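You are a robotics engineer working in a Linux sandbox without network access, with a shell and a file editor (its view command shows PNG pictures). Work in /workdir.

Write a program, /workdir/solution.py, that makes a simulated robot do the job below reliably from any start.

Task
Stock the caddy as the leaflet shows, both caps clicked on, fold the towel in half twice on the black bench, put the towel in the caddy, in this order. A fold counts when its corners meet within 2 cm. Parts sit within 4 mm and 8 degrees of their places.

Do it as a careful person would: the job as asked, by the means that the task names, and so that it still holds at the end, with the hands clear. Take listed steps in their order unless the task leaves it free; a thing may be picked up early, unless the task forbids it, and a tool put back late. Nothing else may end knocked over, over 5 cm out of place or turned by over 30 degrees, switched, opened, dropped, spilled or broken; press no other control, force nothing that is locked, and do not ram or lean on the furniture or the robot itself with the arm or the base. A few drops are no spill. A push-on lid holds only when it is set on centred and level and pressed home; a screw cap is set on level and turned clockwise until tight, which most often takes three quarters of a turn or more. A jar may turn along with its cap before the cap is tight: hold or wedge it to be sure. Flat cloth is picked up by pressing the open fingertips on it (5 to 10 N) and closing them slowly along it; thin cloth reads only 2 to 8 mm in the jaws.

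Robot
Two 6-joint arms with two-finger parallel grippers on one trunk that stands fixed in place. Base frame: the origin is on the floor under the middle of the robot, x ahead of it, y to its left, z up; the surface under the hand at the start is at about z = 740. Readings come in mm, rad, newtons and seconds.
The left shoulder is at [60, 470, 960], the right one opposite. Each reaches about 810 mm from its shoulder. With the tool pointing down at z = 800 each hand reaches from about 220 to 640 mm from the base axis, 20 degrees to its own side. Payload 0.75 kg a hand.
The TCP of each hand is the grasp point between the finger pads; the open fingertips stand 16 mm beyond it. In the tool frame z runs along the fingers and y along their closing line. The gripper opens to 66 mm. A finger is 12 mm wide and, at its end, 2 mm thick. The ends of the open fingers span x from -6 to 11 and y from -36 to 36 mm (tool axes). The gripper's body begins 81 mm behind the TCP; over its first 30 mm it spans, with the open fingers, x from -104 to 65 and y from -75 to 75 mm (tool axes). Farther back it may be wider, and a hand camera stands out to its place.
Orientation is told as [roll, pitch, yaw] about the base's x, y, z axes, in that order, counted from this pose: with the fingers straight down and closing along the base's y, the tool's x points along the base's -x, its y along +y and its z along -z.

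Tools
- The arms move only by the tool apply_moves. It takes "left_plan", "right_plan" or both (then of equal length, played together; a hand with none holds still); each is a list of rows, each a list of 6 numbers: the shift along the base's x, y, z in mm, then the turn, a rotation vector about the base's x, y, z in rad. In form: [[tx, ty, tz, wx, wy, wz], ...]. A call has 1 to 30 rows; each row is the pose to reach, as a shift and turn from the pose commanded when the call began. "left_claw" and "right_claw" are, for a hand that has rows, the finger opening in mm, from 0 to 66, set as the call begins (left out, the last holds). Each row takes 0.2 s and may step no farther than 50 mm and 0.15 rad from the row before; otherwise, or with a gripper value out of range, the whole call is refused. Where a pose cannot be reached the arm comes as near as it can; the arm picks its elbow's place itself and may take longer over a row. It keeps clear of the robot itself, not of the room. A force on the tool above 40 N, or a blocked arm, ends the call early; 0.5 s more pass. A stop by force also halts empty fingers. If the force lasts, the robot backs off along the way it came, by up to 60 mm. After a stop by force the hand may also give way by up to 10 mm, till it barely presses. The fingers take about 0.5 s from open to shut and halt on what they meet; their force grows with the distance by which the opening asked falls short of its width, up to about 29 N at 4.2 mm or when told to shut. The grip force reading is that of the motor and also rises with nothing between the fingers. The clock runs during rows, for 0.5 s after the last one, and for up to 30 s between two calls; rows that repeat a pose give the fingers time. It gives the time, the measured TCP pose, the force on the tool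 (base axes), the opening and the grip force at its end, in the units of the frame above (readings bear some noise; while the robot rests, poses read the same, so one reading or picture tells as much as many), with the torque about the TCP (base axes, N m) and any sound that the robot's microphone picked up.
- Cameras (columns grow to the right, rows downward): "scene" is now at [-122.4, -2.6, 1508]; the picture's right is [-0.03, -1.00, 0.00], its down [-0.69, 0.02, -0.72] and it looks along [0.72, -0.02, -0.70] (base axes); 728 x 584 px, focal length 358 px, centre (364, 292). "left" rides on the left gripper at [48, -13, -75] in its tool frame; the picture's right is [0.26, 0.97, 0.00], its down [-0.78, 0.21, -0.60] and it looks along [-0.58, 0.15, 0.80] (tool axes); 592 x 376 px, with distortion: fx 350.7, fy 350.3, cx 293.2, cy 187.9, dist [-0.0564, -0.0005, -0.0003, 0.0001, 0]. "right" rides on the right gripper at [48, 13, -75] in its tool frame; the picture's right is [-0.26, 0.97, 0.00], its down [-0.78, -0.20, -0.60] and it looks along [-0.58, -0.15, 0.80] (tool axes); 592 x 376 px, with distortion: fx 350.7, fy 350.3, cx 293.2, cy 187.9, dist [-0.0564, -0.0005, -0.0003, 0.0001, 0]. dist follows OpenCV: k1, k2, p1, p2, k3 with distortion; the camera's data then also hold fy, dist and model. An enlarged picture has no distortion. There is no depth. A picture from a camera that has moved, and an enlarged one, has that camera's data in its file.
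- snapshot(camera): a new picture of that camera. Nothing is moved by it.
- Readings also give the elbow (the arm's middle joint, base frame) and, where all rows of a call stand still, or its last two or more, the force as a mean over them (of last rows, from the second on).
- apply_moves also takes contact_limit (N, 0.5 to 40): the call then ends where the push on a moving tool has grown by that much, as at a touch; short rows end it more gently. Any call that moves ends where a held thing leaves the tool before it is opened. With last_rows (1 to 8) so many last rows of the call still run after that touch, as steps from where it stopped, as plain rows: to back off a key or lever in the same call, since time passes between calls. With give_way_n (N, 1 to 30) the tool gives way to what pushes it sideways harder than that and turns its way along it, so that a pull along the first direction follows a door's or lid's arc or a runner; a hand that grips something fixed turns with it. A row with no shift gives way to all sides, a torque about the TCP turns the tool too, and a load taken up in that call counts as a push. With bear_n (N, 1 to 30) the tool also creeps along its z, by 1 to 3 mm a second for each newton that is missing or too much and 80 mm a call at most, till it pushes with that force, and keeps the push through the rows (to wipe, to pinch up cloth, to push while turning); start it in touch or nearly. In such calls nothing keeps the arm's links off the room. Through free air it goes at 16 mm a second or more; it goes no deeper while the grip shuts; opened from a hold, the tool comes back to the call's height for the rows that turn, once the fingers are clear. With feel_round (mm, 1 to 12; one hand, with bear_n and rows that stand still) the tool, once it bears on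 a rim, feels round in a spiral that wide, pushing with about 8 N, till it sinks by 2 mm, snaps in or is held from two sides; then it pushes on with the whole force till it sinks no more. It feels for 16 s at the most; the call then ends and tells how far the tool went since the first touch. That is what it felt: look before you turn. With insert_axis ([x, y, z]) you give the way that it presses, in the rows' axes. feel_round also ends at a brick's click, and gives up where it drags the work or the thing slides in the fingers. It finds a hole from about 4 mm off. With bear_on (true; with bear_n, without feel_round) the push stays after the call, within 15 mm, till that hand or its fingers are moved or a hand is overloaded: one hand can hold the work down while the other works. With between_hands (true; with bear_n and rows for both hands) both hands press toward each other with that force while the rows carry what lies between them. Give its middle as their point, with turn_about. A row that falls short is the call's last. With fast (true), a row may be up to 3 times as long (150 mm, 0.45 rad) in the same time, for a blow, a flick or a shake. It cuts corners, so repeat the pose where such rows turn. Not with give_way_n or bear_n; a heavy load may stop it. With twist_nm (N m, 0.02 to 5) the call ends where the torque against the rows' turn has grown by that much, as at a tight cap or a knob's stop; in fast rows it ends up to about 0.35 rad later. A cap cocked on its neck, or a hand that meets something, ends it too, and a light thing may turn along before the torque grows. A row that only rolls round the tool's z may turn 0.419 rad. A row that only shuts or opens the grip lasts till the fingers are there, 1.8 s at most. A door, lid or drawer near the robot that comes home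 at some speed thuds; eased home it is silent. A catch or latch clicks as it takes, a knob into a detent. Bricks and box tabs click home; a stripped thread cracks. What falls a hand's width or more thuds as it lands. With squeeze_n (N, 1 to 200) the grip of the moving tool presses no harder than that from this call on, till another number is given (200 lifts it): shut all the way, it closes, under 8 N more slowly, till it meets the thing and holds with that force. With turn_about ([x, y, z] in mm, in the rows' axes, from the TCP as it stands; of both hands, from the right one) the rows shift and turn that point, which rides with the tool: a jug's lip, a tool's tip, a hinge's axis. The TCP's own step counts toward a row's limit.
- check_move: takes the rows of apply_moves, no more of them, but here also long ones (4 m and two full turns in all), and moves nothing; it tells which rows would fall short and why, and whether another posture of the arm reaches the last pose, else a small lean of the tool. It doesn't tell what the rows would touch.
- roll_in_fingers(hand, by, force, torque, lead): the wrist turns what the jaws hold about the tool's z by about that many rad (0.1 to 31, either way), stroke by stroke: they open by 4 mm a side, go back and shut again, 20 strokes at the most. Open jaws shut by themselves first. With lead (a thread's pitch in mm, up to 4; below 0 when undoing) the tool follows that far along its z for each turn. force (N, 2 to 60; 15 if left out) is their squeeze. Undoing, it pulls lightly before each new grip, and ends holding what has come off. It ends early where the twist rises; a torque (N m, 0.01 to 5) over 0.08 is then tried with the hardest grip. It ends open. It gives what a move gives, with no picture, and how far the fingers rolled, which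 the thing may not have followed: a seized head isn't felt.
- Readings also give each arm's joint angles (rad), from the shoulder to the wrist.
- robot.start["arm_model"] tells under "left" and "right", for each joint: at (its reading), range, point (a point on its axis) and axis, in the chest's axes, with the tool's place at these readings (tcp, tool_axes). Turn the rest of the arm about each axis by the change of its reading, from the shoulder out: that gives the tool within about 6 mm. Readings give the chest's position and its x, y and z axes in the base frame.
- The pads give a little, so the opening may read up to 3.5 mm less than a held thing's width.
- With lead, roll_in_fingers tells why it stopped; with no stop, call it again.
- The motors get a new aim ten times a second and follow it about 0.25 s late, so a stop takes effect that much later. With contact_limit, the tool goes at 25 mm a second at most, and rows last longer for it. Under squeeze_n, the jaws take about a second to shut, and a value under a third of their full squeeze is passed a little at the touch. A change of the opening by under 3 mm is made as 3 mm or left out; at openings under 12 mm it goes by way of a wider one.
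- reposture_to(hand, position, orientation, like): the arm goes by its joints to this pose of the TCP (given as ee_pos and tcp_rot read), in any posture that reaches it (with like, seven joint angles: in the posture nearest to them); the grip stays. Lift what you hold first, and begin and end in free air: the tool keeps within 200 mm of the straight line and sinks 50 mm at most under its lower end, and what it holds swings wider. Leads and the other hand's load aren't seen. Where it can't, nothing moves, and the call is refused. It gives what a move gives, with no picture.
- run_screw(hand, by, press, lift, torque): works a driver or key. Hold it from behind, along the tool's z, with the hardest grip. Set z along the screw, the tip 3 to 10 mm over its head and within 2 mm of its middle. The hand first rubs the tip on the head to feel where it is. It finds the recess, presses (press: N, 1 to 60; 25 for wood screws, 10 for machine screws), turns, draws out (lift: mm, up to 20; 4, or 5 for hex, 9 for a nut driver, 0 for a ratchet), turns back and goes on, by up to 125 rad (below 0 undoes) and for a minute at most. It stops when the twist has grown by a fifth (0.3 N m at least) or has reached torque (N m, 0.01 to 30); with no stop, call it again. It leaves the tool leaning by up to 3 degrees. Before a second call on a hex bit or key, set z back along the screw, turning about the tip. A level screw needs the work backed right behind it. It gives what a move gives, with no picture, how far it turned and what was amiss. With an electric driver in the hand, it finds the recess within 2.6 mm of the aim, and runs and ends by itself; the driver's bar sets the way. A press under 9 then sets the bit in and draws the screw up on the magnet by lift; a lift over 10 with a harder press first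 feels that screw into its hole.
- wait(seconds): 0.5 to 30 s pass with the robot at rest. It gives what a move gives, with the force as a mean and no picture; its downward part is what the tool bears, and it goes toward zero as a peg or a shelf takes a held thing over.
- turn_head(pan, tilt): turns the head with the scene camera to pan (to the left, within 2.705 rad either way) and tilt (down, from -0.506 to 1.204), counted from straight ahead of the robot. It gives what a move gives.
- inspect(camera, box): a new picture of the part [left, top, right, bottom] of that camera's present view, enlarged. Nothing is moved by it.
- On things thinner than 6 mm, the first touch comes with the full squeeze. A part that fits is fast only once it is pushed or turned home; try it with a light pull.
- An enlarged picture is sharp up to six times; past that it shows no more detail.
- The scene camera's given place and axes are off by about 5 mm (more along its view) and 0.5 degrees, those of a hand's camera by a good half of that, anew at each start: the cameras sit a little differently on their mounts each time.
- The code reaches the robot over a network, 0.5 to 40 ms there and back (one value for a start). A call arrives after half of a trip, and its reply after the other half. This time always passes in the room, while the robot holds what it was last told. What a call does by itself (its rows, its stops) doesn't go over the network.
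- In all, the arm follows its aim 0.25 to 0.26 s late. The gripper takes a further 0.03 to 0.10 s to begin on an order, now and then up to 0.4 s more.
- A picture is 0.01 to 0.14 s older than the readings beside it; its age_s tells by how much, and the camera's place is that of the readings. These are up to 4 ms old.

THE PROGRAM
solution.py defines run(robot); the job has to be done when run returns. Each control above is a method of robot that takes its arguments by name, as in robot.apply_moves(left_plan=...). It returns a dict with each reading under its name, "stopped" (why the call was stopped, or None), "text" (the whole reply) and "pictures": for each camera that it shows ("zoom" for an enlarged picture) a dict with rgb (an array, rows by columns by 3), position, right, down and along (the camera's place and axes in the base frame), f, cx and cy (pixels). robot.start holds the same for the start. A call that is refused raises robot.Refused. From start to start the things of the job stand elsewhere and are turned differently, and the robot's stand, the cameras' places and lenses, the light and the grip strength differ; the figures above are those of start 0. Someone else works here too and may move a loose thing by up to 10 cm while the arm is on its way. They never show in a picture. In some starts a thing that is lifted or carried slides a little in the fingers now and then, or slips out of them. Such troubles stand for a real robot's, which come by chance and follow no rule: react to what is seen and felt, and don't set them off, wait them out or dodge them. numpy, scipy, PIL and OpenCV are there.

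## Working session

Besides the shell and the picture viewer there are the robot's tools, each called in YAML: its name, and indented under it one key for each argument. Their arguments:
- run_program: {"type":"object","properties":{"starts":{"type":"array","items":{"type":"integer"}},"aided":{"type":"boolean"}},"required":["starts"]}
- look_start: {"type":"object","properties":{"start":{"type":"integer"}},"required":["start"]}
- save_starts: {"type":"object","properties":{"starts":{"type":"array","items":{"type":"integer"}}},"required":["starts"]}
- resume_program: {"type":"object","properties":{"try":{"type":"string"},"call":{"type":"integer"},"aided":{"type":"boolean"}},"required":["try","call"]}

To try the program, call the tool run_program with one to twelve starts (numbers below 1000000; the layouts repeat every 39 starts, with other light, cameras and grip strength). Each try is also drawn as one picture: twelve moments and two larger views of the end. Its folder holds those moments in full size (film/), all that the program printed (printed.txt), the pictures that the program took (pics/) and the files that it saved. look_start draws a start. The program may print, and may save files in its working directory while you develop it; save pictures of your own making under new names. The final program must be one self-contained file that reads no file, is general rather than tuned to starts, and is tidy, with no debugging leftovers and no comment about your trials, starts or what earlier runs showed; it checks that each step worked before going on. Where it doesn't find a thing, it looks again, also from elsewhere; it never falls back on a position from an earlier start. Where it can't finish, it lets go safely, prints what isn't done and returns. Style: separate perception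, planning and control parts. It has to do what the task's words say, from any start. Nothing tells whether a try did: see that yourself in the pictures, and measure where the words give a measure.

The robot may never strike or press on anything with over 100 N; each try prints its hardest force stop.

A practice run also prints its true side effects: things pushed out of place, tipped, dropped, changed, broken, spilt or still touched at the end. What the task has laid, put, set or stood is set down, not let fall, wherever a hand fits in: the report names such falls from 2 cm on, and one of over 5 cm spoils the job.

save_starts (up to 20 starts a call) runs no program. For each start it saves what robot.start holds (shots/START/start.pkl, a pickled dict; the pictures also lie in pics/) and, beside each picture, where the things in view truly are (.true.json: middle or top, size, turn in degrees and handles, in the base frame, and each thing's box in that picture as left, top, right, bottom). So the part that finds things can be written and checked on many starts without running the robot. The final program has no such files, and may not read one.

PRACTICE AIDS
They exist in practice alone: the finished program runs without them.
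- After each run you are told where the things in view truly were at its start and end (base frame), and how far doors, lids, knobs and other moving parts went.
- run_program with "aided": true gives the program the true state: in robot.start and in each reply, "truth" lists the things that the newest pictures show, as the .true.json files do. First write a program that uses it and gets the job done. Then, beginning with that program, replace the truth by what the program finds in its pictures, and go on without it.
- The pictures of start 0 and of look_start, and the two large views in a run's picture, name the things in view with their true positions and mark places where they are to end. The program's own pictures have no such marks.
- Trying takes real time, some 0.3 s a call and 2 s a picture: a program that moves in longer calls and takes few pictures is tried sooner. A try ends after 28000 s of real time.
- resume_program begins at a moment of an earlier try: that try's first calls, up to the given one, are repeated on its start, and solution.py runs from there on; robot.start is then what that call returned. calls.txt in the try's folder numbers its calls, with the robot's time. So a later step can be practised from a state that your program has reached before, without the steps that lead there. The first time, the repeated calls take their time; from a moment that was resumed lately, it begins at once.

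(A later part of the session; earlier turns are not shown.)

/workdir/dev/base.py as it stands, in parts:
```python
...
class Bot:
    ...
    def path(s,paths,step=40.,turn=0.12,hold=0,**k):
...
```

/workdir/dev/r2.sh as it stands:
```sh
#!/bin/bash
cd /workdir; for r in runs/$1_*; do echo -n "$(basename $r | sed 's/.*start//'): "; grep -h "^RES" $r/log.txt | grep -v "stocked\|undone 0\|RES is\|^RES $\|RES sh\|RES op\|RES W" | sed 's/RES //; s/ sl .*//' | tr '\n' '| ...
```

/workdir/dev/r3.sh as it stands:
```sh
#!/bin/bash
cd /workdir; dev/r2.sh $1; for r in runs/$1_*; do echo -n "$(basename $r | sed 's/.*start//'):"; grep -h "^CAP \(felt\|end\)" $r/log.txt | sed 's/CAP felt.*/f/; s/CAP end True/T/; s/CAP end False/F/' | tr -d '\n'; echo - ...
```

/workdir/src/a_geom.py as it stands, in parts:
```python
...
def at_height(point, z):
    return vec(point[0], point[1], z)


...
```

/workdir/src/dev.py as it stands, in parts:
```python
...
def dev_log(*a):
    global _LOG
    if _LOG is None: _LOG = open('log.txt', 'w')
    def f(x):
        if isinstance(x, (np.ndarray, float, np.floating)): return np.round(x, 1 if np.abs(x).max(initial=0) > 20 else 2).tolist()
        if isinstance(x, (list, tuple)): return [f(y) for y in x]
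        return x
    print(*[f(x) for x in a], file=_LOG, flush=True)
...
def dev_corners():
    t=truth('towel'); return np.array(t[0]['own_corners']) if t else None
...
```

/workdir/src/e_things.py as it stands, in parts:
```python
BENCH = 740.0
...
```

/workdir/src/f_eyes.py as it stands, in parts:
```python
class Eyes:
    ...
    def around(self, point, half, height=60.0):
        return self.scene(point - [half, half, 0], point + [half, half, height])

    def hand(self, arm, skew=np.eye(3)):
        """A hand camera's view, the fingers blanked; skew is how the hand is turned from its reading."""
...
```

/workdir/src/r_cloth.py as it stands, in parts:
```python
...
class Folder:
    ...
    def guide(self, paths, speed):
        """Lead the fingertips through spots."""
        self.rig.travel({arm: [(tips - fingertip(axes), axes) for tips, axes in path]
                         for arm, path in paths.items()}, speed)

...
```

View /workdir/tmp/m.png

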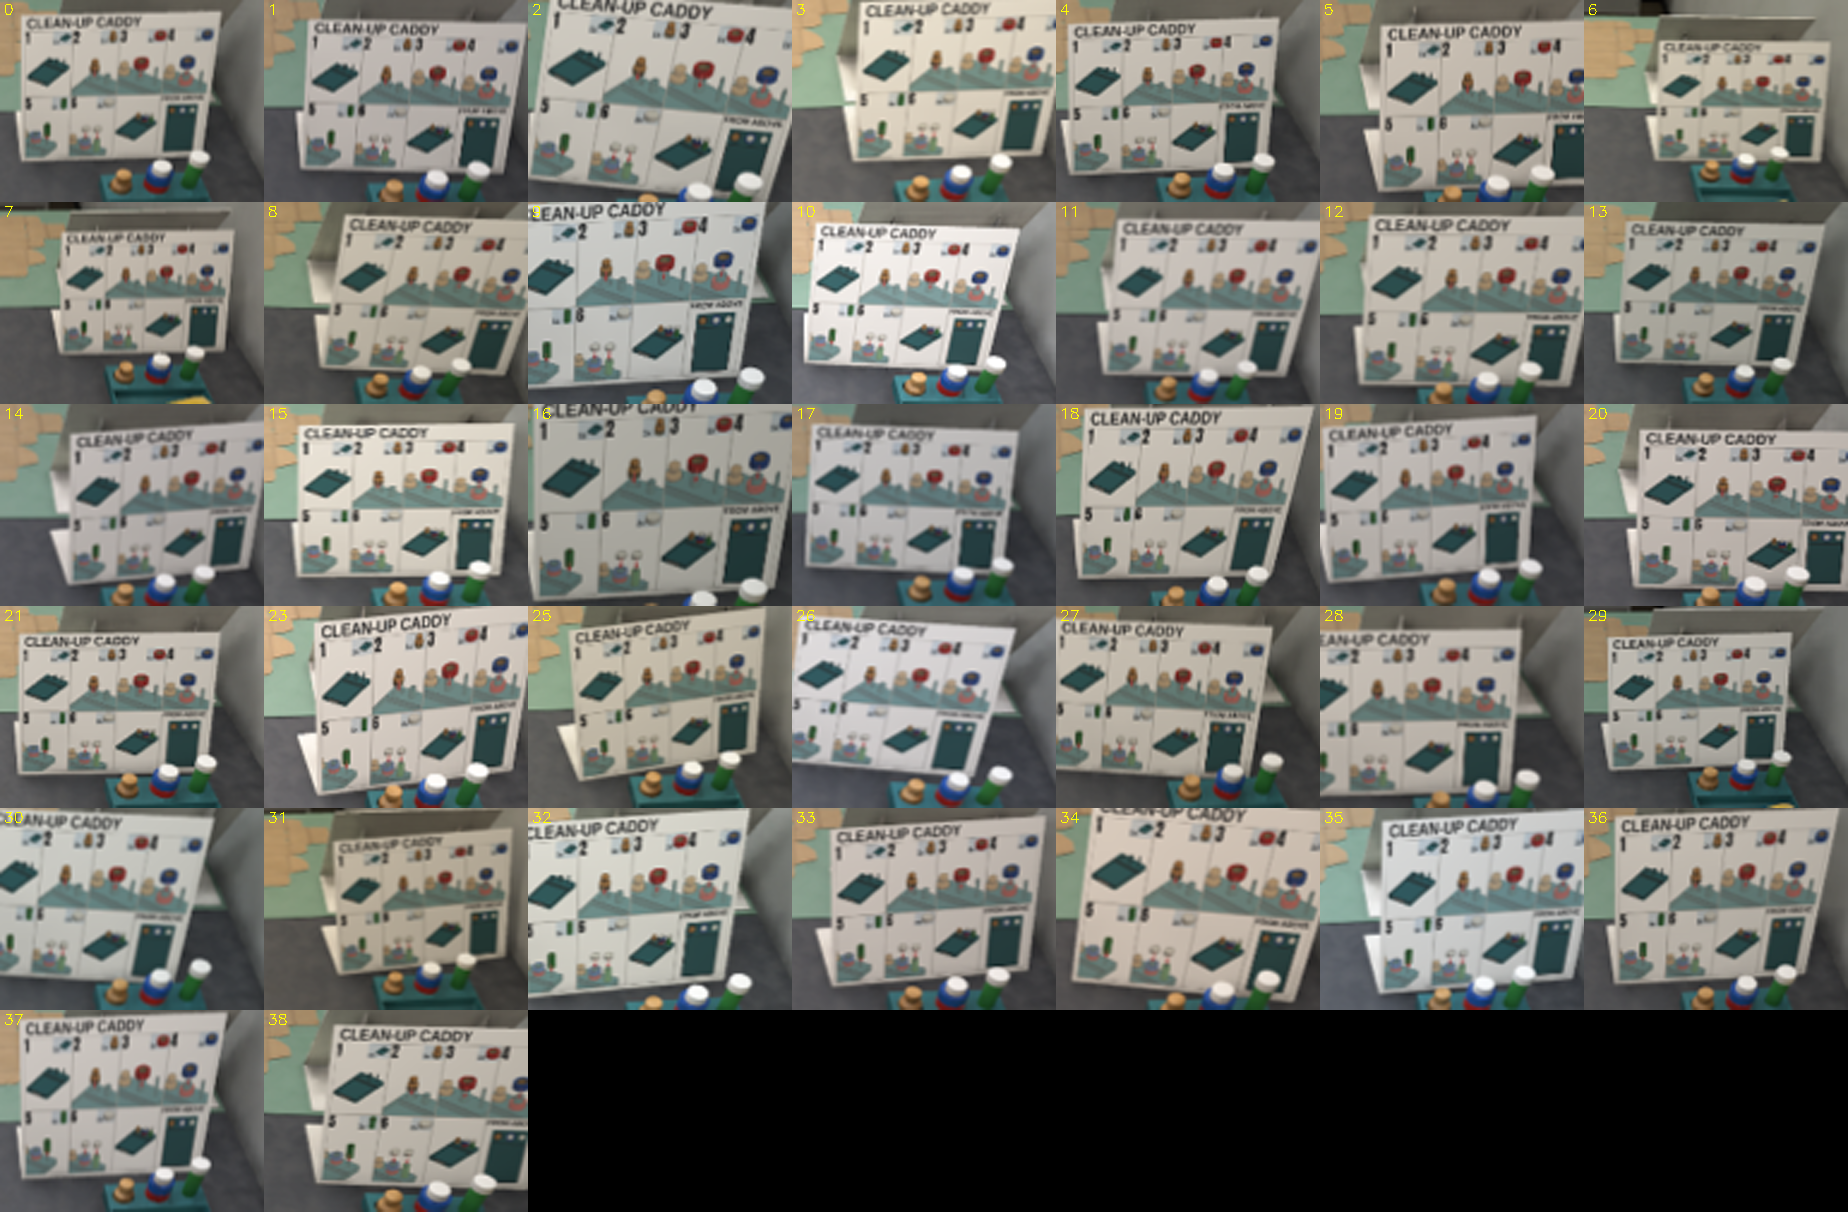

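```bash
cd /workdir; cat src/dev.py; cat mk3.sh; cat src/x_k.py; grep -n "^RES" runs/084_start3006/log.txt | cut -c1-170
```

```text
import json, pickle, time, os
_LOG = None
TRUTH = []
def dev_log(*a):
    global _LOG
    if _LOG is None: _LOG = open('log.txt', 'w')
    def f(x):
        if isinstance(x, (np.ndarray, float, np.floating)): return np.round(x, 1 if np.abs(x).max(initial=0) > 20 else 2).tolist()
        if isinstance(x, (list, tuple)): return [f(y) for y in x]
        return x
    print(*[f(x) for x in a], file=_LOG, flush=True)
def dev_call(rig, control, arguments, reply):
    rig.calls += 1
    if 'truth' in reply: TRUTH[:] = reply['truth']
    if 'left_ee_pos' in reply:
        extra = [l for l in reply['text'].split('\n') if not l.startswith(('left_', 'right_', 'chest', 'head', 'time', 'left j', 'right j', 'stops so'))]
        opts = {k: v for k, v in arguments.items() if not k.endswith('plan') and k not in ('like', 'position', 'orientation')}
        hs = [h for h in SIDES if h + '_plan' in arguments or arguments.get('hand') == h]
        dev_log(' #', rig.calls, reply['time_s'], control[:5], *[x for h in hs for x in (h[0].upper(), reply[h + '_ee_pos'], 'F', reply[h + '_force'], 'op', reply[h + '_opening'])], opts or '', extra or '')
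    for name, pic in reply.get('pictures', {}).items():
        os.makedirs('p', exist_ok=True)
        cv2.imwrite(f'p/{rig.calls:03d}_{name}.png', pic['rgb'][:, :, ::-1])
        d = {k: np.asarray(v).tolist() for k, v in pic.items() if k != 'rgb'}
        d['readings'] = {k: v for k, v in rig.readings.items() if k.startswith(('left_', 'right_'))}
        d['camera'] = arguments.get('camera'); d['truth'] = reply.get('truth')
        json.dump(d, open(f'p/{rig.calls:03d}_{name}.json', 'w'))
def truth(name, key=None): return [t for t in TRUTH if t['name'] == name and (key is None or key in t)]
def variant(n, tag):
    for i in range(999):
        try: os.makedirs(f'/tmp/var_{tag}/{i}'); return i % n
        except FileExistsError: pass
def dev_zoom(rig, pts):
    c = rig.robot.start['pictures'].get('scene') or rig.call('snapshot', camera='scene')['pictures']['scene']
    d = np.array(pts, float) - c['position']; z = d @ c['along']
    u = np.stack([c['cx'] + c['f'] * (d @ c['right']) / z, c['cy'] + c['f'] * (d @ c['down']) / z], -1)
    rig.call('inspect', camera='scene', box=[int(x) for x in (*np.maximum(u.min(0), 0), *np.minimum(u.max(0), (728, 584)))])

NAMES={'brush':'round brush','red tape':'red tape roll','blue tape':'blue tape roll','bag roll':'waste bag roll','cap':'peg cap'}
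def dev_near(kind,p):
    T=truth(NAMES[kind.name],'centre')
    if not T: return None,None
    t=min(T,key=lambda t:norm((np.array(t['centre'])-p)[:2])); return at_height(t['centre'],t['centre'][2]-t['size'][2]/2),t['tilt']
def dev_part(tag,arm,s,guess):
    f,tilt=dev_near(s.kind,s.foot)
    dev_log(tag,s.kind.name,s.foot,'d',s.foot-guess,'q',s.share,s.contrast,s.seen,'tilt',round(np.degrees(s.pose.tilt),1),*(('ERR',s.foot-f,tilt) if f is not None else ()))
def dev_held(arm,view,s):
    p=view.tool.inverse()@s.pose
    dev_log('held',s.kind.name,p.origin,'d',p.origin-arm.held.pose.origin,'dax',np.degrees(p.axes[:,2]-arm.held.pose.axes[:,2]),'q',s.share,s.contrast,s.seen,'true',*dev_near(s.kind,s.foot))
def dev_caddy(tag,s,guess=None):
    if s is None: return
    t=truth('caddy','top')
    dev_log(tag,s.foot,'yaw',round(np.degrees(heading(s.pose.axes[:,0])),1),'tilt',round(np.degrees(s.pose.tilt),1),'q',s.share,s.contrast,s.seen,*(('d',s.pose(THICK_PEG)-guess(THICK_PEG)) if guess else ()),*(('true',t[0]['top'],t[0]['yaw']) if t else ()))
def dev_true(seat):
    t=truth('caddy','top')
    if not t: return
    P=Pose(at_height(t[0]['top'],740),turn(np.radians(t[0]['yaw']+90)*UP)); f,tilt=dev_near(seat.kind,P(seat.foot))
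    if f is not None: dev_log('true miss',P.inverse()(f)-seat.foot,tilt)
def dev_leaflet(rig):
    dev_zoom(rig,[[700,-100,740],[700,-600,740],[850,-100,1020],[850,-600,1020]]); dev_log('LEAFLET',rig.calls)
def dev_corners():
    t=truth('towel'); return np.array(t[0]['own_corners']) if t else None
def dev_spread(C): return round(max(norm((a-b)[:2]) for a in C for b in C))
def dev_towel(t):
    dev_log('towel',t.middle,t.length,t.width,round(t.area/402/297,2),'corners',*[t.corner(a,b)[:2] for a,b in((-1,1),(-1,-1),(1,-1),(1,1))],'true',dev_corners())
def dev_hang(rig,arm,c):
    dev_zoom(rig,[c+[-120,170,0],c+[-120,-170,0],c+[200,170,300],c+[200,-170,300]])
    C=dev_corners()
    if C is not None: dev_log('hang',arm.opening,(C-arm.pose()[0]).round())
def dev_bench(rig): dev_zoom(rig,[[200,550,740],[200,-550,740],[800,550,800],[800,-550,800]]); dev_log('PICF',rig.calls)
def dev_variant():
    v=variant(len(VARS),'k'); dev_log('VARIANT',v); P.update(VARS[v]); dev_log('RES',*[x for k,x in VARS[v].items() if k!='steps' and (k not in B or B[k]!=x)])
    for k,x in VARS[v].items():
        if '.' in k: setattr(globals()[k.split('.')[0]+'_PINCH'],k.split('.')[1],x)
def dev_rep(tag,rig,flip=False):
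    H=dev_corners(); dev_log('PIC'+tag,rig.calls)
    if H is not None: dev_log('RES',tag,dev_spread(H),((H-H[1])@turn(np.pi*flip*UP))[[0,2,3],:2].round())
def dev_step(name,job):
    rig=job.rig; D=dev_corners()
    if name==LEAFLET[-1].name: t=job.stocker.towel; dev_log('RES stocked',round(rig.readings['time_s']),round(t.length),round(t.width))
    if 'first' in name and D is not None: dev_log('RES F1',(D[3]-D[0])[:2],(D[2]-D[1])[:2]); dev_log('PIC1',rig.calls)
    if 'second' in name: dev_rep('2',rig)
    if 'in the caddy' in name: dev_rep('3',rig,True)
def dev_dump(tag,**k):
    import types
    v=k['view']; P_=lambda p:(p.origin,p.axes); t=truth('caddy','top'); seat=k['seat']; f,tilt=dev_near(seat.kind,k['part'].origin)
    d=dict(eye=v.eye,axes=v.axes,focal=v.focal,centre=v.centre,bend=v.bend,size=v.size,rgb=v.rgb.astype(np.float16),hidden=v.hidden>0,filled=[LEAFLET.index(s) for s in k['filled']],seat=LEAFLET.index(seat),caddy=P_(k['caddy']),prior=P_(k['prior']),part=P_(k['part']),true=t,foot=f)
    if seat.kind is BRUSH: os.makedirs(tag,exist_ok=True); pickle.dump(d,open(f'{tag}/{len(os.listdir(tag)):02d}.pkl','wb'))
def dev_fallen(s):
    T=truth(NAMES[s.kind.name],'centre'); c=s.pose(s.kind.solid.middle); t=min(T,key=lambda t:norm(np.array(t['centre'])-c),default=None)
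    dev_log('fallen',s.kind.name,c,'axis',s.pose.axes[:,2],'q',s.share,s.contrast,s.seen,*(('true',t['centre'],t['tilt']) if t else ()))
#!/bin/bash
cd /workdir; ./mk2.sh a_geom b_view c_fit d_hand e_things f_eyes dev k_kin m_plan p_ctl q_parts "$@"; python3 -m pyflakes solution.py 2>/dev/null | head
CL=[0]
def clear2(rig):
    L=rig.left; k=0
    rig.call('snapshot',camera='scene')
    for t in sorted([t for t in TRUTH if 'size' in t and 'centre' in t and t['name'] in NAMES.values()],key=lambda t:-t['size'][2]):
        c=np.array(t['centre'])
        if 270<c[0]<570 and c[1]<435:
            r=tool_axes(0); g=at_height(c,740+max(22,t['size'][2]-15)); h=vec(345+60*CL[0],515-0*CL[0],g[2]+1); k+=1; CL[0]+=1
            rig.follow({L:[(g+90*UP,r),(g,r)]},left_claw=66,speed=240); rig.claw([L],0,2)
            rig.follow({L:[(g+75*UP,r),(h+75*UP,r),(h,r)]},speed=240); rig.claw([L],66,1); rig.move(L,h+80*UP,speed=240)
    return k
def run(robot):
    dev_variant()
    END_PINCH.least=STACK_PINCH.least=1.5
    job=Job(robot); rig,st,fo=job.rig,job.stocker,job.folder
    for a in rig.arms.values(): rig.anchor(a)
    for _ in range(4):
        if not clear2(rig): break
    job.prepare(); t=fo.see()[0]; C=dev_corners(); d=at_height(C.mean(0)-np.mean([t.corner(a,b) for a in(1,-1) for b in(1,-1)],0),0)
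    for a in rig.arms.values(): a.offset.learn(t.middle,t.middle+d)
    T=truth('caddy','top')
    if T: st.arm.offset.learn(st.caddy.origin,at_height(T[0]['top'],740))
    steps=[("the towel's first fold", fo.advance, lambda: fo.folds >= 1, 1),("the towel's second fold", fo.advance, lambda: fo.folds >= 2, 1),("the towel in the caddy", fo.advance, lambda: fo.stowed, 1)][:P.get('n',3)]
    while steps and job.keep_at(*steps[0][1:]):
        dev_step(steps[0][0], job); steps.pop(0)
2:RES
550:RES stocked 369 422 312
559:RES sh 3.9 -0.6
575:RES op 0.0 4.0
587:RES FAIL 410 the fingers did not catch the towel cleanly
596:RES sh 3.2 -0.6
610:RES op 5.0 6.8
624:RES is 410 165
625:RES F1 [10.0, 7.0] [45.0, 0.0]
644:RES op 5.8
656:RES is 218 168
658:RES 2 45 [[37.0, 13.0], [45.0, 2.0], [37.0, -23.0]]
674:RES W 46 [[45.0, 8.0], [45.0, -7.0], [32.0, -30.0]]
675:RES is 218 166
690:RES op 10.1
702:RES is 219 174
704:RES 3 47 [[39.0, 25.0], [43.0, 18.0], [45.0, -8.0]]
705:RES undone 0
```

```bash
cd /workdir && cat >> src/dev.py <<'P'
def dev_land(tag,fo,end):
    fo.eyes.hand(fo.rig.left); n=fo.rig.calls; fo.eyes.around(at_height(end,BENCH)+[0,50,0],150,40); C=dev_corners()
    if C is not None: dev_log('LAND',tag,n,(C-C[1])[[0,2,3]].round(),end-C[1])
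P
python3 - <<'P'
import sys; sys.path.insert(0,'dev'); from ed import Ed
with Ed('r_cloth') as e:
    e.rep("        self.guide({arm: [(end, landing)]}, 60)\n","        dev_land('a', self, end)  # dev\n        self.guide({arm: [(end, landing)]}, 60)\n        dev_land('b', self, end)  # dev\n")
P
./mk3.sh r_cloth x_v s_job
```

```text
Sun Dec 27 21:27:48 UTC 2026
```

run_program:
  starts: [4000,4001,4002,4003,4004,4005,4006,4007,4008,4009,4010,4020]
  aided: true

```text
start 4000: the program ran to its end; ended at 537 s after 488 calls; force stops 0; side effects: none; picture: runs/097_start4000/film.png
truly, at the start (base frame, mm): round brush middle [423.0, 231.0, 768.0], turned 116.0 degrees; red tape roll middle [308.0, 250.0, 749.0], turned -131.0 degrees; blue tape roll middle [674.0, 166.0, 749.0], turned -164.0 degrees; waste bag roll middle [429.0, 372.0, 770.0], turned -118.0 degrees; peg cap middle [504.0, 214.0, 748.0], turned -39.0 degrees; peg cap middle [359.0, 356.0, 748.0], turned -88.0 degrees; towel middle [427.0, -97.0, 743.0], its own corners [[278.0, 114.0, 743.0], [273.0, -288.0, 743.0], [569.0, -302.0, 743.0], [575.0, 100.0, 743.0]], 100% lying open; black bench top [564.0, -80.0, 740.0], turned 0.0 degrees; caddy top [410.0, -425.0, 744.0], turned -90.0 degrees
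truly, at the end (base frame, mm): round brush middle [570.0, -353.0, 780.0], turned 29.0 degrees; red tape roll middle [573.0, -428.0, 779.0], turned 154.0 degrees; blue tape roll middle [573.0, -429.0, 798.0], turned 109.0 degrees; waste bag roll middle [572.0, -499.0, 800.0], turned 134.0 degrees; peg cap middle [572.0, -429.0, 818.0], turned -123.0 degrees; peg cap middle [572.0, -499.0, 840.0], turned 171.0 degrees; towel middle [398.0, -439.0, 758.0], its own corners [[311.0, -371.0, 765.0], [316.0, -363.0, 747.0], [309.0, -354.0, 752.0], [308.0, -359.0, 759.0]], 27% lying open; black bench top [564.0, -80.0, 740.0], turned 0.0 degrees; caddy top [410.0, -425.0, 744.0], turned -90.0 degrees; caddy middle [448.0, -425.0, 790.0], turned -90.0 degrees
The caddy is stocked and the folded towel lies in it.

start 4001: the program ran to its end; ended at 569 s after 527 calls; force stops 0; side effects: none; picture: runs/097_start4001/film.png
truly, at the start (base frame, mm): round brush middle [291.0, 258.0, 768.0], turned -108.0 degrees; red tape roll middle [744.0, 230.0, 749.0], turned -55.0 degrees; blue tape roll middle [450.0, 245.0, 749.0], turned 56.0 degrees; waste bag roll middle [440.0, 438.0, 770.0], turned -33.0 degrees; peg cap middle [629.0, 247.0, 748.0], turned -99.0 degrees; peg cap middle [562.0, 209.0, 748.0], turned -4.0 degrees; towel middle [432.0, -39.0, 743.0], its own corners [[295.0, 180.0, 743.0], [267.0, -221.0, 743.0], [563.0, -251.0, 743.0], [590.0, 150.0, 743.0]], 100% lying open; black bench top [564.0, -30.0, 740.0], turned 0.0 degrees; caddy top [410.0, -375.0, 744.0], turned -90.0 degrees; caddy middle [448.0, -375.0, 790.0], turned -90.0 degrees
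truly, at the end (base frame, mm): round brush middle [571.0, -304.0, 780.0], turned -159.0 degrees; red tape roll middle [573.0, -380.0, 779.0], turned -142.0 degrees; blue tape roll middle [573.0, -379.0, 798.0], turned -18.0 degrees; waste bag roll middle [572.0, -449.0, 800.0], turned -139.0 degrees; peg cap middle [572.0, -449.0, 840.0], turned 171.0 degrees; peg cap middle [572.0, -379.0, 818.0], turned -80.0 degrees; towel middle [393.0, -386.0, 758.0], its own corners [[316.0, -307.0, 767.0], [315.0, -302.0, 747.0], [312.0, -296.0, 752.0], [312.0, -299.0, 760.0]], 27% lying open; black bench top [564.0, -30.0, 740.0], turned 0.0 degrees; caddy top [410.0, -375.0, 744.0], turned -90.0 degrees; caddy middle [448.0, -375.0, 790.0], turned -90.0 degrees
truly, parts that move: mailer tuck flap turns from 90 (shut) to 0 (open) degrees: -0 at the start, -0 to -0 on the way, -0 at the end
The caddy is stocked and the folded towel lies in it.

start 4002: the program ran to its end; ended at 565 s after 531 calls; force stops 0; side effects: none; picture: runs/097_start4002/film.png
truly, at the start (base frame, mm): round brush middle [567.0, 232.0, 768.0], turned -48.0 degrees; red tape roll middle [506.0, 330.0, 749.0], turned 169.0 degrees; blue tape roll middle [345.0, 360.0, 749.0], turned 75.0 degrees; waste bag roll middle [491.0, 457.0, 770.0], turned -115.0 degrees; peg cap middle [345.0, 238.0, 748.0], turned 170.0 degrees; peg cap middle [652.0, 282.0, 748.0], turned 64.0 degrees; towel middle [512.0, -27.0, 743.0], its own corners [[361.0, 182.0, 743.0], [360.0, -220.0, 743.0], [657.0, -230.0, 743.0], [657.0, 172.0, 743.0]], 100% lying open; black bench top [614.0, -30.0, 740.0], turned 0.0 degrees; caddy top [460.0, -375.0, 744.0], turned -90.0 degrees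; caddy middle [498.0, -375.0, 790.0], turned -90.0 degrees
truly, at the end (base frame, mm): round brush middle [620.0, -304.0, 780.0], turned -113.0 degrees; red tape roll middle [623.0, -379.0, 779.0], turned 102.0 degrees; blue tape roll middle [623.0, -378.0, 798.0], turned 0.0 degrees; waste bag roll middle [621.0, -449.0, 800.0], turned 131.0 degrees; peg cap middle [622.0, -449.0, 840.0], turned 106.0 degrees; peg cap middle [622.0, -379.0, 818.0], turned -23.0 degrees; towel middle [459.0, -382.0, 757.0], its own corners [[382.0, -295.0, 768.0], [385.0, -305.0, 747.0], [380.0, -295.0, 752.0], [376.0, -288.0, 759.0]], 26% lying open; black bench top [614.0, -30.0, 740.0], turned 0.0 degrees; caddy top [460.0, -375.0, 744.0], turned -90.0 degrees; caddy middle [498.0, -375.0, 790.0], turned -90.0 degrees
The caddy is stocked and the folded towel lies in it.

start 4003: the program ran to its end; ended at 583 s after 533 calls; force stops 0; side effects: none; picture: runs/097_start4003/film.png
truly, at the start (base frame, mm): round brush middle [351.0, 306.0, 768.0], turned 95.0 degrees; red tape roll middle [502.0, 402.0, 749.0], turned -20.0 degrees; blue tape roll middle [710.0, 199.0, 749.0], turned -81.0 degrees; waste bag roll middle [342.0, 386.0, 770.0], turned 170.0 degrees; peg cap middle [579.0, 289.0, 748.0], turned 138.0 degrees; peg cap middle [304.0, 463.0, 748.0], turned -26.0 degrees; towel middle [454.0, -32.0, 743.0], its own corners [[289.0, 168.0, 743.0], [313.0, -233.0, 743.0], [610.0, -226.0, 743.0], [586.0, 175.0, 743.0]], 100% lying open; black bench top [564.0, -30.0, 740.0], turned 0.0 degrees; caddy top [410.0, -375.0, 744.0], turned -90.0 degrees; caddy middle [448.0, -375.0, 790.0], turned -90.0 degrees
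truly, at the end (base frame, mm): round brush middle [571.0, -302.0, 780.0], turned 30.0 degrees; red tape roll middle [572.0, -378.0, 779.0], turned -109.0 degrees; blue tape roll middle [573.0, -379.0, 798.0], turned -159.0 degrees; waste bag roll middle [572.0, -449.0, 800.0], turned 66.0 degrees; peg cap middle [572.0, -449.0, 840.0], turned 47.0 degrees; peg cap middle [572.0, -379.0, 818.0], turned -126.0 degrees; towel middle [397.0, -391.0, 759.0], its own corners [[317.0, -314.0, 766.0], [322.0, -306.0, 747.0], [319.0, -298.0, 752.0], [315.0, -303.0, 759.0]], 26% lying open; black bench top [564.0, -30.0, 740.0], turned 0.0 degrees; caddy top [410.0, -375.0, 744.0], turned -90.0 degrees; caddy middle [448.0, -375.0, 790.0], turned -90.0 degrees
truly, parts that move: mailer tuck flap turns from 90 (shut) to 0 (open) degrees: -0 at the start, -0 to -0 on the way, -0 at the end
Setback: the brush is not where it was
Setback: a move was cut short (stopped in row 6 (left hand): the held thing left the tool; the commanded pose is now the measured one)
Setback: a move was cut short (stopped in row 5 (right hand): the held thing left the tool; the commanded pose is now the measured one)
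The caddy is stocked and the folded towel lies in it.

start 4004: the program ran to its end; ended at 537 s after 484 calls; force stops 0; side effects: none; picture: runs/097_start4004/film.png
truly, at the start (base frame, mm): round brush middle [318.0, 218.0, 768.0], turned 52.0 degrees; red tape roll middle [491.0, 274.0, 749.0], turned -162.0 degrees; blue tape roll middle [490.0, 405.0, 749.0], turned -164.0 degrees; waste bag roll middle [422.0, 269.0, 770.0], turned -80.0 degrees; peg cap middle [316.0, 344.0, 748.0], turned 76.0 degrees; peg cap middle [550.0, 197.0, 748.0], turned -121.0 degrees; towel middle [427.0, -93.0, 743.0], its own corners [[274.0, 115.0, 743.0], [276.0, -287.0, 743.0], [573.0, -295.0, 743.0], [571.0, 107.0, 743.0]], 100% lying open; black bench top [564.0, -80.0, 740.0], turned 0.0 degrees; caddy top [410.0, -425.0, 744.0], turned -90.0 degrees; caddy middle [448.0, -425.0, 790.0], turned -90.0 degrees
truly, at the end (base frame, mm): round brush middle [571.0, -352.0, 780.0], turned -14.0 degrees; red tape roll middle [573.0, -428.0, 779.0], turned 103.0 degrees; blue tape roll middle [574.0, -430.0, 798.0], turned 85.0 degrees; waste bag roll middle [573.0, -499.0, 800.0], turned 177.0 degrees; peg cap middle [573.0, -499.0, 840.0], turned -29.0 degrees; peg cap middle [573.0, -429.0, 818.0], turned 152.0 degrees; towel middle [431.0, -442.0, 759.0], its own corners [[345.0, -364.0, 767.0], [352.0, -377.0, 747.0], [346.0, -363.0, 750.0], [339.0, -362.0, 759.0]], 26% lying open; black bench top [564.0, -80.0, 740.0], turned 0.0 degrees; caddy top [411.0, -426.0, 744.0], turned -90.0 degrees; caddy middle [448.0, -426.0, 790.0], turned -90.0 degrees
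The caddy is stocked and the folded towel lies in it.

start 4005: the program ran to its end; ended at 540 s after 474 calls; force stops 0; side effects: none; picture: runs/097_start4005/film.png
truly, at the start (base frame, mm): round brush middle [417.0, 453.0, 768.0], turned -120.0 degrees; red tape roll middle [681.0, 152.0, 749.0], turned -125.0 degrees; blue tape roll middle [342.0, 334.0, 749.0], turned 35.0 degrees; waste bag roll middle [481.0, 223.0, 770.0], turned -109.0 degrees; peg cap middle [618.0, 357.0, 748.0], turned 127.0 degrees; peg cap middle [593.0, 235.0, 748.0], turned -39.0 degrees; towel middle [470.0, -26.0, 743.0], its own corners [[329.0, 191.0, 743.0], [309.0, -211.0, 743.0], [605.0, -236.0, 743.0], [625.0, 166.0, 743.0]], 100% lying open; black bench top [614.0, -30.0, 740.0], turned 0.0 degrees; caddy top [460.0, -375.0, 744.0], turned -90.0 degrees; caddy middle [498.0, -375.0, 790.0], turned -90.0 degrees
truly, at the end (base frame, mm): round brush middle [620.0, -303.0, 780.0], turned 149.0 degrees; red tape roll middle [623.0, -380.0, 779.0], turned 161.0 degrees; blue tape roll middle [622.0, -380.0, 798.0], turned -41.0 degrees; waste bag roll middle [622.0, -449.0, 800.0], turned 174.0 degrees; peg cap middle [622.0, -379.0, 818.0], turned 38.0 degrees; peg cap middle [622.0, -449.0, 840.0], turned -123.0 degrees; towel middle [438.0, -388.0, 759.0], its own corners [[359.0, -312.0, 766.0], [361.0, -305.0, 747.0], [357.0, -297.0, 752.0], [356.0, -302.0, 760.0]], 26% lying open; black bench top [614.0, -30.0, 740.0], turned 0.0 degrees; caddy top [460.0, -375.0, 744.0], turned -90.0 degrees; caddy middle [497.0, -375.0, 790.0], turned -90.0 degrees
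The caddy is stocked and the folded towel lies in it.

start 4006: the program ran to its end; ended at 541 s after 485 calls; force stops 0; side effects: none; picture: runs/097_start4006/film.png
truly, at the start (base frame, mm): round brush middle [439.0, 344.0, 768.0], turned -94.0 degrees; red tape roll middle [672.0, 236.0, 749.0], turned 73.0 degrees; blue tape roll middle [485.0, 221.0, 749.0], turned 33.0 degrees; waste bag roll middle [741.0, 383.0, 770.0], turned 113.0 degrees; peg cap middle [572.0, 304.0, 748.0], turned 179.0 degrees; peg cap middle [514.0, 405.0, 748.0], turned -176.0 degrees; towel middle [467.0, -41.0, 743.0], its own corners [[321.0, 172.0, 743.0], [310.0, -230.0, 743.0], [607.0, -247.0, 743.0], [617.0, 154.0, 743.0]], 100% lying open; black bench top [614.0, -30.0, 740.0], turned 0.0 degrees; caddy top [460.0, -375.0, 744.0], turned -90.0 degrees
truly, at the end (base frame, mm): round brush middle [621.0, -304.0, 780.0], turned -170.0 degrees; red tape roll middle [623.0, -379.0, 779.0], turned -8.0 degrees; blue tape roll middle [622.0, -380.0, 798.0], turned -39.0 degrees; waste bag roll middle [621.0, -449.0, 800.0], turned 12.0 degrees; peg cap middle [622.0, -379.0, 818.0], turned 95.0 degrees; peg cap middle [622.0, -449.0, 840.0], turned 84.0 degrees; towel middle [448.0, -392.0, 759.0], its own corners [[375.0, -311.0, 767.0], [377.0, -305.0, 747.0], [377.0, -294.0, 752.0], [372.0, -300.0, 760.0]], 26% lying open; black bench top [614.0, -30.0, 740.0], turned 0.0 degrees; caddy top [460.0, -375.0, 744.0], turned -90.0 degrees; caddy middle [497.0, -375.0, 790.0], turned -90.0 degrees
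The caddy is stocked and the folded towel lies in it.

start 4007: the program ran to its end; ended at 703 s after 620 calls; force stops 0; side effects: none; picture: runs/097_start4007/film.png
truly, at the start (base frame, mm): round brush middle [705.0, 365.0, 768.0], turned -7.0 degrees; red tape roll middle [392.0, 317.0, 749.0], turned -15.0 degrees; blue tape roll middle [491.0, 342.0, 749.0], turned 130.0 degrees; waste bag roll middle [706.0, 205.0, 770.0], turned 45.0 degrees; peg cap middle [445.0, 459.0, 748.0], turned -48.0 degrees; peg cap middle [409.0, 246.0, 748.0], turned 16.0 degrees; towel middle [528.0, -31.0, 743.0], its own corners [[379.0, 180.0, 743.0], [374.0, -222.0, 743.0], [670.0, -236.0, 743.0], [676.0, 166.0, 743.0]], 100% lying open; black bench top [664.0, -30.0, 740.0], turned 0.0 degrees; caddy top [510.0, -375.0, 744.0], turned -90.0 degrees
truly, at the end (base frame, mm): round brush middle [669.0, -303.0, 780.0], turned -82.0 degrees; red tape roll middle [670.0, -380.0, 779.0], turned -82.0 degrees; blue tape roll middle [671.0, -380.0, 798.0], turned 61.0 degrees; waste bag roll middle [672.0, -449.0, 800.0], turned -32.0 degrees; peg cap middle [672.0, -449.0, 840.0], turned -149.0 degrees; peg cap middle [671.0, -379.0, 818.0], turned -46.0 degrees; towel middle [516.0, -395.0, 760.0], its own corners [[428.0, -325.0, 765.0], [438.0, -321.0, 747.0], [427.0, -314.0, 752.0], [432.0, -316.0, 759.0]], 25% lying open; black bench top [664.0, -30.0, 740.0], turned 0.0 degrees; caddy top [509.0, -377.0, 744.0], turned -90.0 degrees; caddy middle [547.0, -376.0, 790.0], turned -90.0 degrees
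Setback: a move was cut short (stopped in row 5 (right hand): the held thing left the tool; the commanded pose is now the measured one)
Setback: a move was cut short (stopped in row 6 (right hand): the held thing left the tool; the commanded pose is now the measured one)
Setback: a move was cut short (stopped in row 8 (left hand): the held thing left the tool; the commanded pose is now the measured one)
Setback: a move was cut short (stopped in row 6 (left hand): the held thing left the tool; the commanded pose is now the measured one)
Setback: the fingers did not catch the towel cleanly
The caddy is stocked and the folded towel lies in it.

start 4008: the program ran to its end; ended at 466 s after 458 calls; force stops 0; side effects: caddy towel is still touched; picture: runs/097_start4008/film.png
truly, at the start (base frame, mm): round brush middle [310.0, 410.0, 768.0], turned 26.0 degrees; red tape roll middle [675.0, 265.0, 749.0], turned -99.0 degrees; blue tape roll middle [539.0, 311.0, 749.0], turned -87.0 degrees; waste bag roll middle [588.0, 238.0, 770.0], turned -40.0 degrees; peg cap middle [346.0, 257.0, 748.0], turned 78.0 degrees; peg cap middle [390.0, 355.0, 748.0], turned 82.0 degrees; towel middle [406.0, -28.0, 743.0], its own corners [[253.0, 180.0, 743.0], [255.0, -222.0, 743.0], [552.0, -230.0, 743.0], [550.0, 172.0, 743.0]], 100% lying open; black bench top [564.0, -30.0, 740.0], turned 0.0 degrees; caddy top [410.0, -375.0, 744.0], turned -90.0 degrees; caddy middle [448.0, -375.0, 790.0], turned -90.0 degrees
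truly, at the end (base frame, mm): round brush middle [568.0, -303.0, 780.0], turned -61.0 degrees; red tape roll middle [572.0, -378.0, 779.0], turned 166.0 degrees; blue tape roll middle [571.0, -379.0, 798.0], turned 179.0 degrees; waste bag roll middle [572.0, -448.0, 800.0], turned -139.0 degrees; peg cap middle [571.0, -379.0, 818.0], turned 6.0 degrees; peg cap middle [572.0, -449.0, 840.0], turned -18.0 degrees; towel middle [373.0, 464.0, 843.0], its own corners [[400.0, 464.0, 923.0], [284.0, 342.0, 743.0], [538.0, 425.0, 743.0], [296.0, 452.0, 913.0]], 36% lying open; black bench top [564.0, -30.0, 740.0], turned 0.0 degrees; caddy top [409.0, -377.0, 744.0], turned -89.0 degrees; caddy middle [447.0, -376.0, 790.0], turned -89.0 degrees
Setback: the fingers did not catch the towel cleanly
Setback: the towel's edge is not where it should be
Setback: the towel's edge is not where it should be
Setback: the towel's edge is not where it should be
Not done: the towel's first fold; the towel's second fold; the towel in the caddy.

start 4009: the program ran to its end; ended at 529 s after 488 calls; force stops 0; side effects: none; picture: runs/097_start4009/film.png
truly, at the start (base frame, mm): round brush middle [652.0, 402.0, 768.0], turned 179.0 degrees; red tape roll middle [551.0, 393.0, 749.0], turned -15.0 degrees; blue tape roll middle [382.0, 229.0, 749.0], turned -162.0 degrees; waste bag roll middle [349.0, 314.0, 770.0], turned -129.0 degrees; peg cap middle [482.0, 258.0, 748.0], turned 34.0 degrees; peg cap middle [561.0, 256.0, 748.0], turned -30.0 degrees; towel middle [480.0, -36.0, 743.0], its own corners [[314.0, 163.0, 743.0], [340.0, -238.0, 743.0], [637.0, -229.0, 743.0], [611.0, 172.0, 743.0]], 100% lying open; black bench top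 [614.0, -30.0, 740.0], turned 0.0 degrees; caddy top [460.0, -375.0, 744.0], turned -90.0 degrees
truly, at the end (base frame, mm): round brush middle [622.0, -303.0, 780.0], turned 90.0 degrees; red tape roll middle [623.0, -379.0, 779.0], turned -108.0 degrees; blue tape roll middle [623.0, -379.0, 798.0], turned 131.0 degrees; waste bag roll middle [622.0, -449.0, 800.0], turned 152.0 degrees; peg cap middle [622.0, -379.0, 818.0], turned -39.0 degrees; peg cap middle [622.0, -449.0, 840.0], turned -115.0 degrees; towel middle [440.0, -386.0, 758.0], its own corners [[360.0, -312.0, 765.0], [362.0, -307.0, 747.0], [359.0, -295.0, 751.0], [357.0, -300.0, 760.0]], 26% lying open; black bench top [614.0, -30.0, 740.0], turned 0.0 degrees; caddy top [460.0, -375.0, 744.0], turned -90.0 degrees; caddy middle [498.0, -375.0, 790.0], turned -90.0 degrees
The caddy is stocked and the folded towel lies in it.

start 4010: the program ran to its end; ended at 530 s after 477 calls; force stops 0; side effects: none; picture: runs/097_start4010/film.png
truly, at the start (base frame, mm): round brush middle [355.0, 300.0, 768.0], turned -177.0 degrees; red tape roll middle [240.0, 232.0, 749.0], turned 104.0 degrees; blue tape roll middle [441.0, 380.0, 749.0], turned 118.0 degrees; waste bag roll middle [404.0, 223.0, 770.0], turned 135.0 degrees; peg cap middle [359.0, 405.0, 748.0], turned -56.0 degrees; peg cap middle [583.0, 207.0, 748.0], turned -145.0 degrees; towel middle [393.0, -95.0, 743.0], its own corners [[240.0, 113.0, 743.0], [242.0, -289.0, 743.0], [539.0, -297.0, 743.0], [537.0, 105.0, 743.0]], 100% lying open; black bench top [514.0, -80.0, 740.0], turned 0.0 degrees; caddy top [360.0, -425.0, 744.0], turned -90.0 degrees
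truly, at the end (base frame, mm): round brush middle [520.0, -352.0, 780.0], turned 99.0 degrees; red tape roll middle [523.0, -429.0, 779.0], turned 9.0 degrees; blue tape roll middle [523.0, -429.0, 798.0], turned 9.0 degrees; waste bag roll middle [522.0, -499.0, 800.0], turned 41.0 degrees; peg cap middle [522.0, -499.0, 840.0], turned -175.0 degrees; peg cap middle [522.0, -429.0, 818.0], turned 121.0 degrees; towel middle [360.0, -432.0, 758.0], its own corners [[281.0, -358.0, 765.0], [283.0, -354.0, 747.0], [278.0, -338.0, 748.0], [277.0, -348.0, 760.0]], 27% lying open; black bench top [514.0, -80.0, 740.0], turned 0.0 degrees; caddy top [360.0, -425.0, 744.0], turned -90.0 degrees; caddy middle [398.0, -425.0, 790.0], turned -90.0 degrees
The caddy is stocked and the folded towel lies in it.

start 4020: the program ran to its end; ended at 559 s after 517 calls; force stops 0; side effects: none; picture: runs/097_start4020/film.png
truly, at the start (base frame, mm): round brush middle [304.0, 242.0, 768.0], turned -52.0 degrees; red tape roll middle [310.0, 378.0, 749.0], turned -46.0 degrees; blue tape roll middle [644.0, 268.0, 749.0], turned -20.0 degrees; waste bag roll middle [240.0, 462.0, 770.0], turned 151.0 degrees; peg cap middle [223.0, 308.0, 748.0], turned -29.0 degrees; peg cap middle [552.0, 327.0, 748.0], turned 95.0 degrees; towel middle [369.0, -27.0, 743.0], its own corners [[236.0, 195.0, 743.0], [201.0, -206.0, 743.0], [496.0, -241.0, 743.0], [531.0, 159.0, 743.0]], 100% lying open; black bench top [514.0, -30.0, 740.0], turned 0.0 degrees; caddy top [360.0, -375.0, 744.0], turned -90.0 degrees
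truly, at the end (base frame, mm): round brush middle [523.0, -303.0, 780.0], turned -117.0 degrees; red tape roll middle [523.0, -379.0, 779.0], turned -140.0 degrees; blue tape roll middle [523.0, -379.0, 798.0], turned -118.0 degrees; waste bag roll middle [523.0, -449.0, 800.0], turned 31.0 degrees; peg cap middle [522.0, -449.0, 840.0], turned -151.0 degrees; peg cap middle [522.0, -379.0, 818.0], turned -5.0 degrees; towel middle [359.0, -385.0, 758.0], its own corners [[285.0, -296.0, 768.0], [289.0, -302.0, 747.0], [284.0, -293.0, 752.0], [280.0, -291.0, 759.0]], 26% lying open; black bench top [514.0, -30.0, 740.0], turned 0.0 degrees; caddy top [360.0, -375.0, 744.0], turned -90.0 degrees; caddy middle [398.0, -375.0, 790.0], turned -90.0 degrees; leaflet middle [740.0, -407.0, 873.0], turned -91.0 degrees
The caddy is stocked and the folded towel lies in it.
```

```bash
cd /workdir && dev/r3.sh 097
```

```text
4000: RES|F1 [6,-12] [4,-10]|2 13 [[0,3],[3,-10],[2,-10]]|3 17 [[5,8],[7,-9],[8,-4]]|
4001: RES|F1 [8,-14] [0,-13]|2 15 [[-7,-3],[0,-13],[-1,-15]]|3 12 [[-1,5],[3,-6],[3,-3]]|
4002: RES|F1 [7,-13] [5,-11]|2 20 [[0,-6],[6,-11],[6,-19]]|3 19 [[3,-10],[5,-10],[9,-17]]|
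4003: RES|FAIL 21 the brush is not where it was|FAIL 37  6 (left hand): the held thing lef|FAIL 202  5 (right hand): the held thing le|F1 [2,-10] [1,-10]|2 11 [[2,1],[1,-10],[3,-10]]|3 16 [[5,8],[3,-8],[7,-3]]|
4004: RES|F1 [8,-16] [3,-15]|2 21 [[2,-8],[4,-14],[8,-19]]|3 20 [[7,-13],[6,-14],[13,-15]]|
4005: RES|F1 [6,-12] [3,-12]|2 13 [[-3,-1],[3,-11],[2,-13]]|3 15 [[2,7],[4,-8],[5,-3]]|
4006: RES|F1 [7,-15] [4,-10]|2 12 [[-3,-1],[4,-11],[4,-11]]|3 17 [[2,6],[0,-11],[5,-5]]|
4007: RES|FAIL 51  5 (right hand): the held thing le|FAIL 127  6 (right hand): the held thing le|FAIL 184  8 (left hand): the held thing lef|FAIL 199  6 (left hand): the held thing lef|FAIL 500 the fingers did not catch the towel cleanly|F1 [1,-12] [10,-10]|2 15 [[10,1],[11,-10],[6,-7]]|3 13 [[10,4],[11,-7],[6,-5]]|
4008: RES|FAIL 445 the fingers did not catch the towel cleanly|FAIL 449 the towel's edge is not where it should be|FAIL 453 the towel's edge is not where it should be|FAIL 457 the towel's edge is not where it should be|undone 3|
4009: RES|F1 [7,-13] [0,-12]|2 14 [[-5,-4],[0,-12],[0,-14]]|3 17 [[2,5],[3,-12],[5,-7]]|
4010: RES|F1 [9,-14] [5,-14]|2 15 [[-6,-3],[5,-13],[2,-13]]|3 20 [[2,4],[5,-16],[6,-6]]|
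4020: RES|F1 [7,-9] [4,-9]|2 14 [[-1,-3],[4,-9],[4,-13]]|3 14 [[4,-6],[5,-9],[9,-11]]|
4000:TT 4001:TT 4002:TT 4003:fTT 4004:fTfT 4005:fTT 4006:fTT 4007:TfT 4008:fTT 4009:TT 4010:fTT 4020:TfT 
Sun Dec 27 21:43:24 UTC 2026
```

```bash
cd /workdir && n=$(grep -n "RES stocked" runs/097_start4008/log.txt | cut -d: -f1); tail -n +$n runs/097_start4008/log.txt | cut -c1-250 | head -50; ls runs/097_start4008/p | tail -24 | grep png
```

```text
RES stocked 418 413 315
track [413.8, -380.2, 740.3] yaw -0.3 tilt 0.9 q 0.95 1.0 663 true [410.0, -374.0, 744.0] -90.0
towel [413.8, -31.2, 746.0] 412.6 313.8 1.0 corners [260.1, 175.4] [261.4, -225.9] [558.3, -234.1] [556.7, 165.0] true [[253.0, 180.0, 743.0], [255.0, -222.0, 743.0], [552.0, -230.0, 743.0], [550.0, 172.0, 743.0]]
 # 417 425.1 apply L [247.0, 144.1, 779.1] F [-0.8, -0.5, 2.3] op 40.5 R [249.8, -182.6, 777.3] F [1.3, 0.5, 2.6] op 39.4 {'left_claw': 40.0, 'right_claw': 40.0} 
 # 418 425.8 apply L [246.8, 144.8, 777.1] F [2.3, -6.6, -3.0] op 40.5  
 # 419 426.6 apply L [248.5, 147.0, 777.9] F [3.8, -6.3, -4.1] op 40.5 R [249.0, -184.7, 776.5] F [-3.5, -4.0, 2.1] op 39.4  
settled 2 [1.84, 2.56]
edge left [247.7, 150.2, 746.0] d 0.98
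edge right [251.8, -186.5, 746.0] d -0.73
RES sh -1.0 0.7
 # 422 429.3 apply L [396.2, 150.6, 773.6] F [-1.3, 2.0, 2.7] op 54.3 R [403.0, -210.6, 775.1] F [-0.2, 0.4, 2.7] op 53.5 {'left_claw': 54.0, 'right_claw': 54.0} 
 # 423 430.0 apply L [395.9, 151.8, 773.6] F [1.4, -1.9, -4.0] op 54.3  
 # 424 430.8 apply L [397.8, 150.5, 775.2] F [6.1, -6.9, -4.0] op 54.3 R [404.3, -208.5, 776.0] F [-4.8, -4.0, -0.5] op 53.5  
settled 2 [1.99, 1.62]
edge left [398.7, 170.7, 746.0] d -0.1
edge right [402.0, -228.0, 746.0] d 0.25
 # 427 431.6 apply L [398.5, 152.4, 773.9] F [1.4, -3.2, -1.2] op 54.3 R [403.8, -208.4, 773.9] F [1.7, 0.3, 3.3] op 53.5  
 # 428 432.4 apply R [400.4, -210.0, 771.5] F [0.6, 2.5, 2.4] op 53.5  
 # 429 433.1 apply R [403.0, -210.0, 773.0] F [-7.0, -4.8, 2.0] op 53.5  
settled 3 [1.22, 0.46]
 # 430 434.1 apply L [396.7, 154.5, 761.4] F [-7.6, 6.2, 8.1] op 54.3 R [404.1, -209.5, 763.4] F [-2.0, -2.1, 2.8] op 53.5  
 # 431 435.6 apply L [396.7, 154.5, 761.5] F [-4.0, 4.4, 5.5] op 54.3 R [405.2, -208.6, 759.4] F [-3.7, -1.9, 8.2] op 53.2 {'bear_n': 3.0, 'insert_axis': [0.0, 0.0, -1.0]} 
pressed [-1.17, 2.28, -1.5] [2.32, 0.96, -3.6]
 # 432 441.0 apply L [398.1, 153.1, 761.4] F [-2.6, 1.0, 6.3] op 14.3 R [406.9, -208.6, 759.0] F [-0.6, -1.3, 6.5] op 5.9 {'squeeze_n': 6, 'bear_n': 3.0, 'insert_axis': [0.0, 0.0, -1.0], 'left_claw': 0.0, 'right_claw': 0.0} 
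 # 433 442.4 apply L [398.2, 153.1, 761.5] F [-2.1, 2.0, 6.4] op 13.2 R [406.9, -208.6, 759.0] F [-1.1, -0.7, 7.0] op 5.9 {'left_claw': 0.0, 'right_claw': 0.0, 'squeeze_n': 200, 'bear_n': 3.0, 'insert_axis': [0.0, 0.0, -1.0]} 
 # 434 443.6 apply L [395.9, 154.8, 779.6] F [6.2, -6.5, -4.3] op 13.2 R [403.7, -209.9, 779.5] F [-0.4, 0.5, -5.5] op 5.7  
RES op 13.2 5.7
 # 435 444.7 apply L [396.9, 153.4, 766.8] F [0.4, -0.7, 3.4] op 13.2 R [406.7, -209.4, 762.5] F [-5.5, -5.0, 3.5] op 5.7  
 # 436 445.9 apply L [397.2, 153.3, 766.4] F [0.9, -1.5, 2.2] op 53.5 {'left_claw': 54.0} 
 # 437 447.4 apply L [389.1, 189.7, 788.4] F [4.8, -13.0, -5.0] op 53.7  
 # 438 448.8 apply L [390.4, 188.7, 823.0] F [0.1, -7.6, -6.5] op 59.7 {'left_claw': 60.0} 
 # 439 450.1 apply R [411.4, -206.3, 764.3] F [-0.7, -0.6, 1.7] op 54.3 {'right_claw': 54.0} 
 # 440 451.7 apply R [403.6, -252.9, 783.1] F [6.6, 6.5, -5.5] op 54.3  
 # 441 453.0 apply R [406.0, -257.8, 818.6] F [0.5, -0.2, -5.0] op 60.2 {'right_claw': 60.0} 
 # 442 458.0 apply L [337.6, 481.7, 1028.4] F [0.7, -1.0, -4.9] op 59.4  
 # 443 458.8 repos L [340.3, 482.5, 1033.8] F [-0.6, 0.4, -4.6] op 59.4 {'hand': 'left'} 
 # 444 463.7 apply R [335.3, -482.4, 1028.5] F [-2.0, 0.7, -4.5] op 60.2  
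 # 445 464.5 repos R [339.5, -482.0, 1033.6] F [-1.0, -1.1, -3.2] op 60.2 {'hand': 'right'} 
RES FAIL 445 the fingers did not catch the towel cleanly
PICF 446
track [413.1, -382.8, 740.3] yaw 0.4 tilt 0.9 q 0.95 1.0 661 true [409.0, -377.0, 744.0] -89.0
towel [466.8, 580.6, 752.0] 564.7 232.4 0.59 corners [627.8, 827.7] [291.9, 338.3] [442.8, 319.1] [636.3, 824.3] true [[405.0, 469.0, 925.0], [284.0, 342.0, 743.0], [538.0, 425.0, 743.0], [302.0, 448.0, 913.0]]
RES FAIL 449 the towel's edge is not where it should be
PICF 450
track [413.1, -382.8, 740.3] yaw 0.4 tilt 0.9 q 0.96 1.0 661 true [409.0, -377.0, 744.0] -89.0
towel [466.7, 580.6, 752.0] 564.7 232.4 0.59 corners [627.8, 827.7] [291.9, 338.3] [442.8, 319.1] [634.9, 823.6] true [[404.0, 467.0, 924.0], [284.0, 342.0, 743.0], [538.0, 425.0, 743.0], [300.0, 449.0, 913.0]]
RES FAIL 453 the towel's edge is not where it should be
PICF 454
track [413.2, -382.8, 740.3] yaw 0.4 tilt 0.9 q 0.95 1.0 661 true [409.0, -377.0, 744.0] -89.0
towel [466.5, 581.3, 752.0] 565.4 232.6 0.59 corners [629.3, 828.4] [291.9, 338.3] [442.8, 319.1] [634.9, 824.6] true [[400.0, 464.0, 923.0], [284.0, 342.0, 743.0], [538.0, 425.0, 743.0], [296.0, 452.0, 913.0]]
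447_zoom.png
448_zoom.png
449_zoom.png
450_zoom.png
451_zoom.png
452_zoom.png
453_zoom.png
454_zoom.png
455_zoom.png
456_zoom.png
457_zoom.png
458_zoom.png
```

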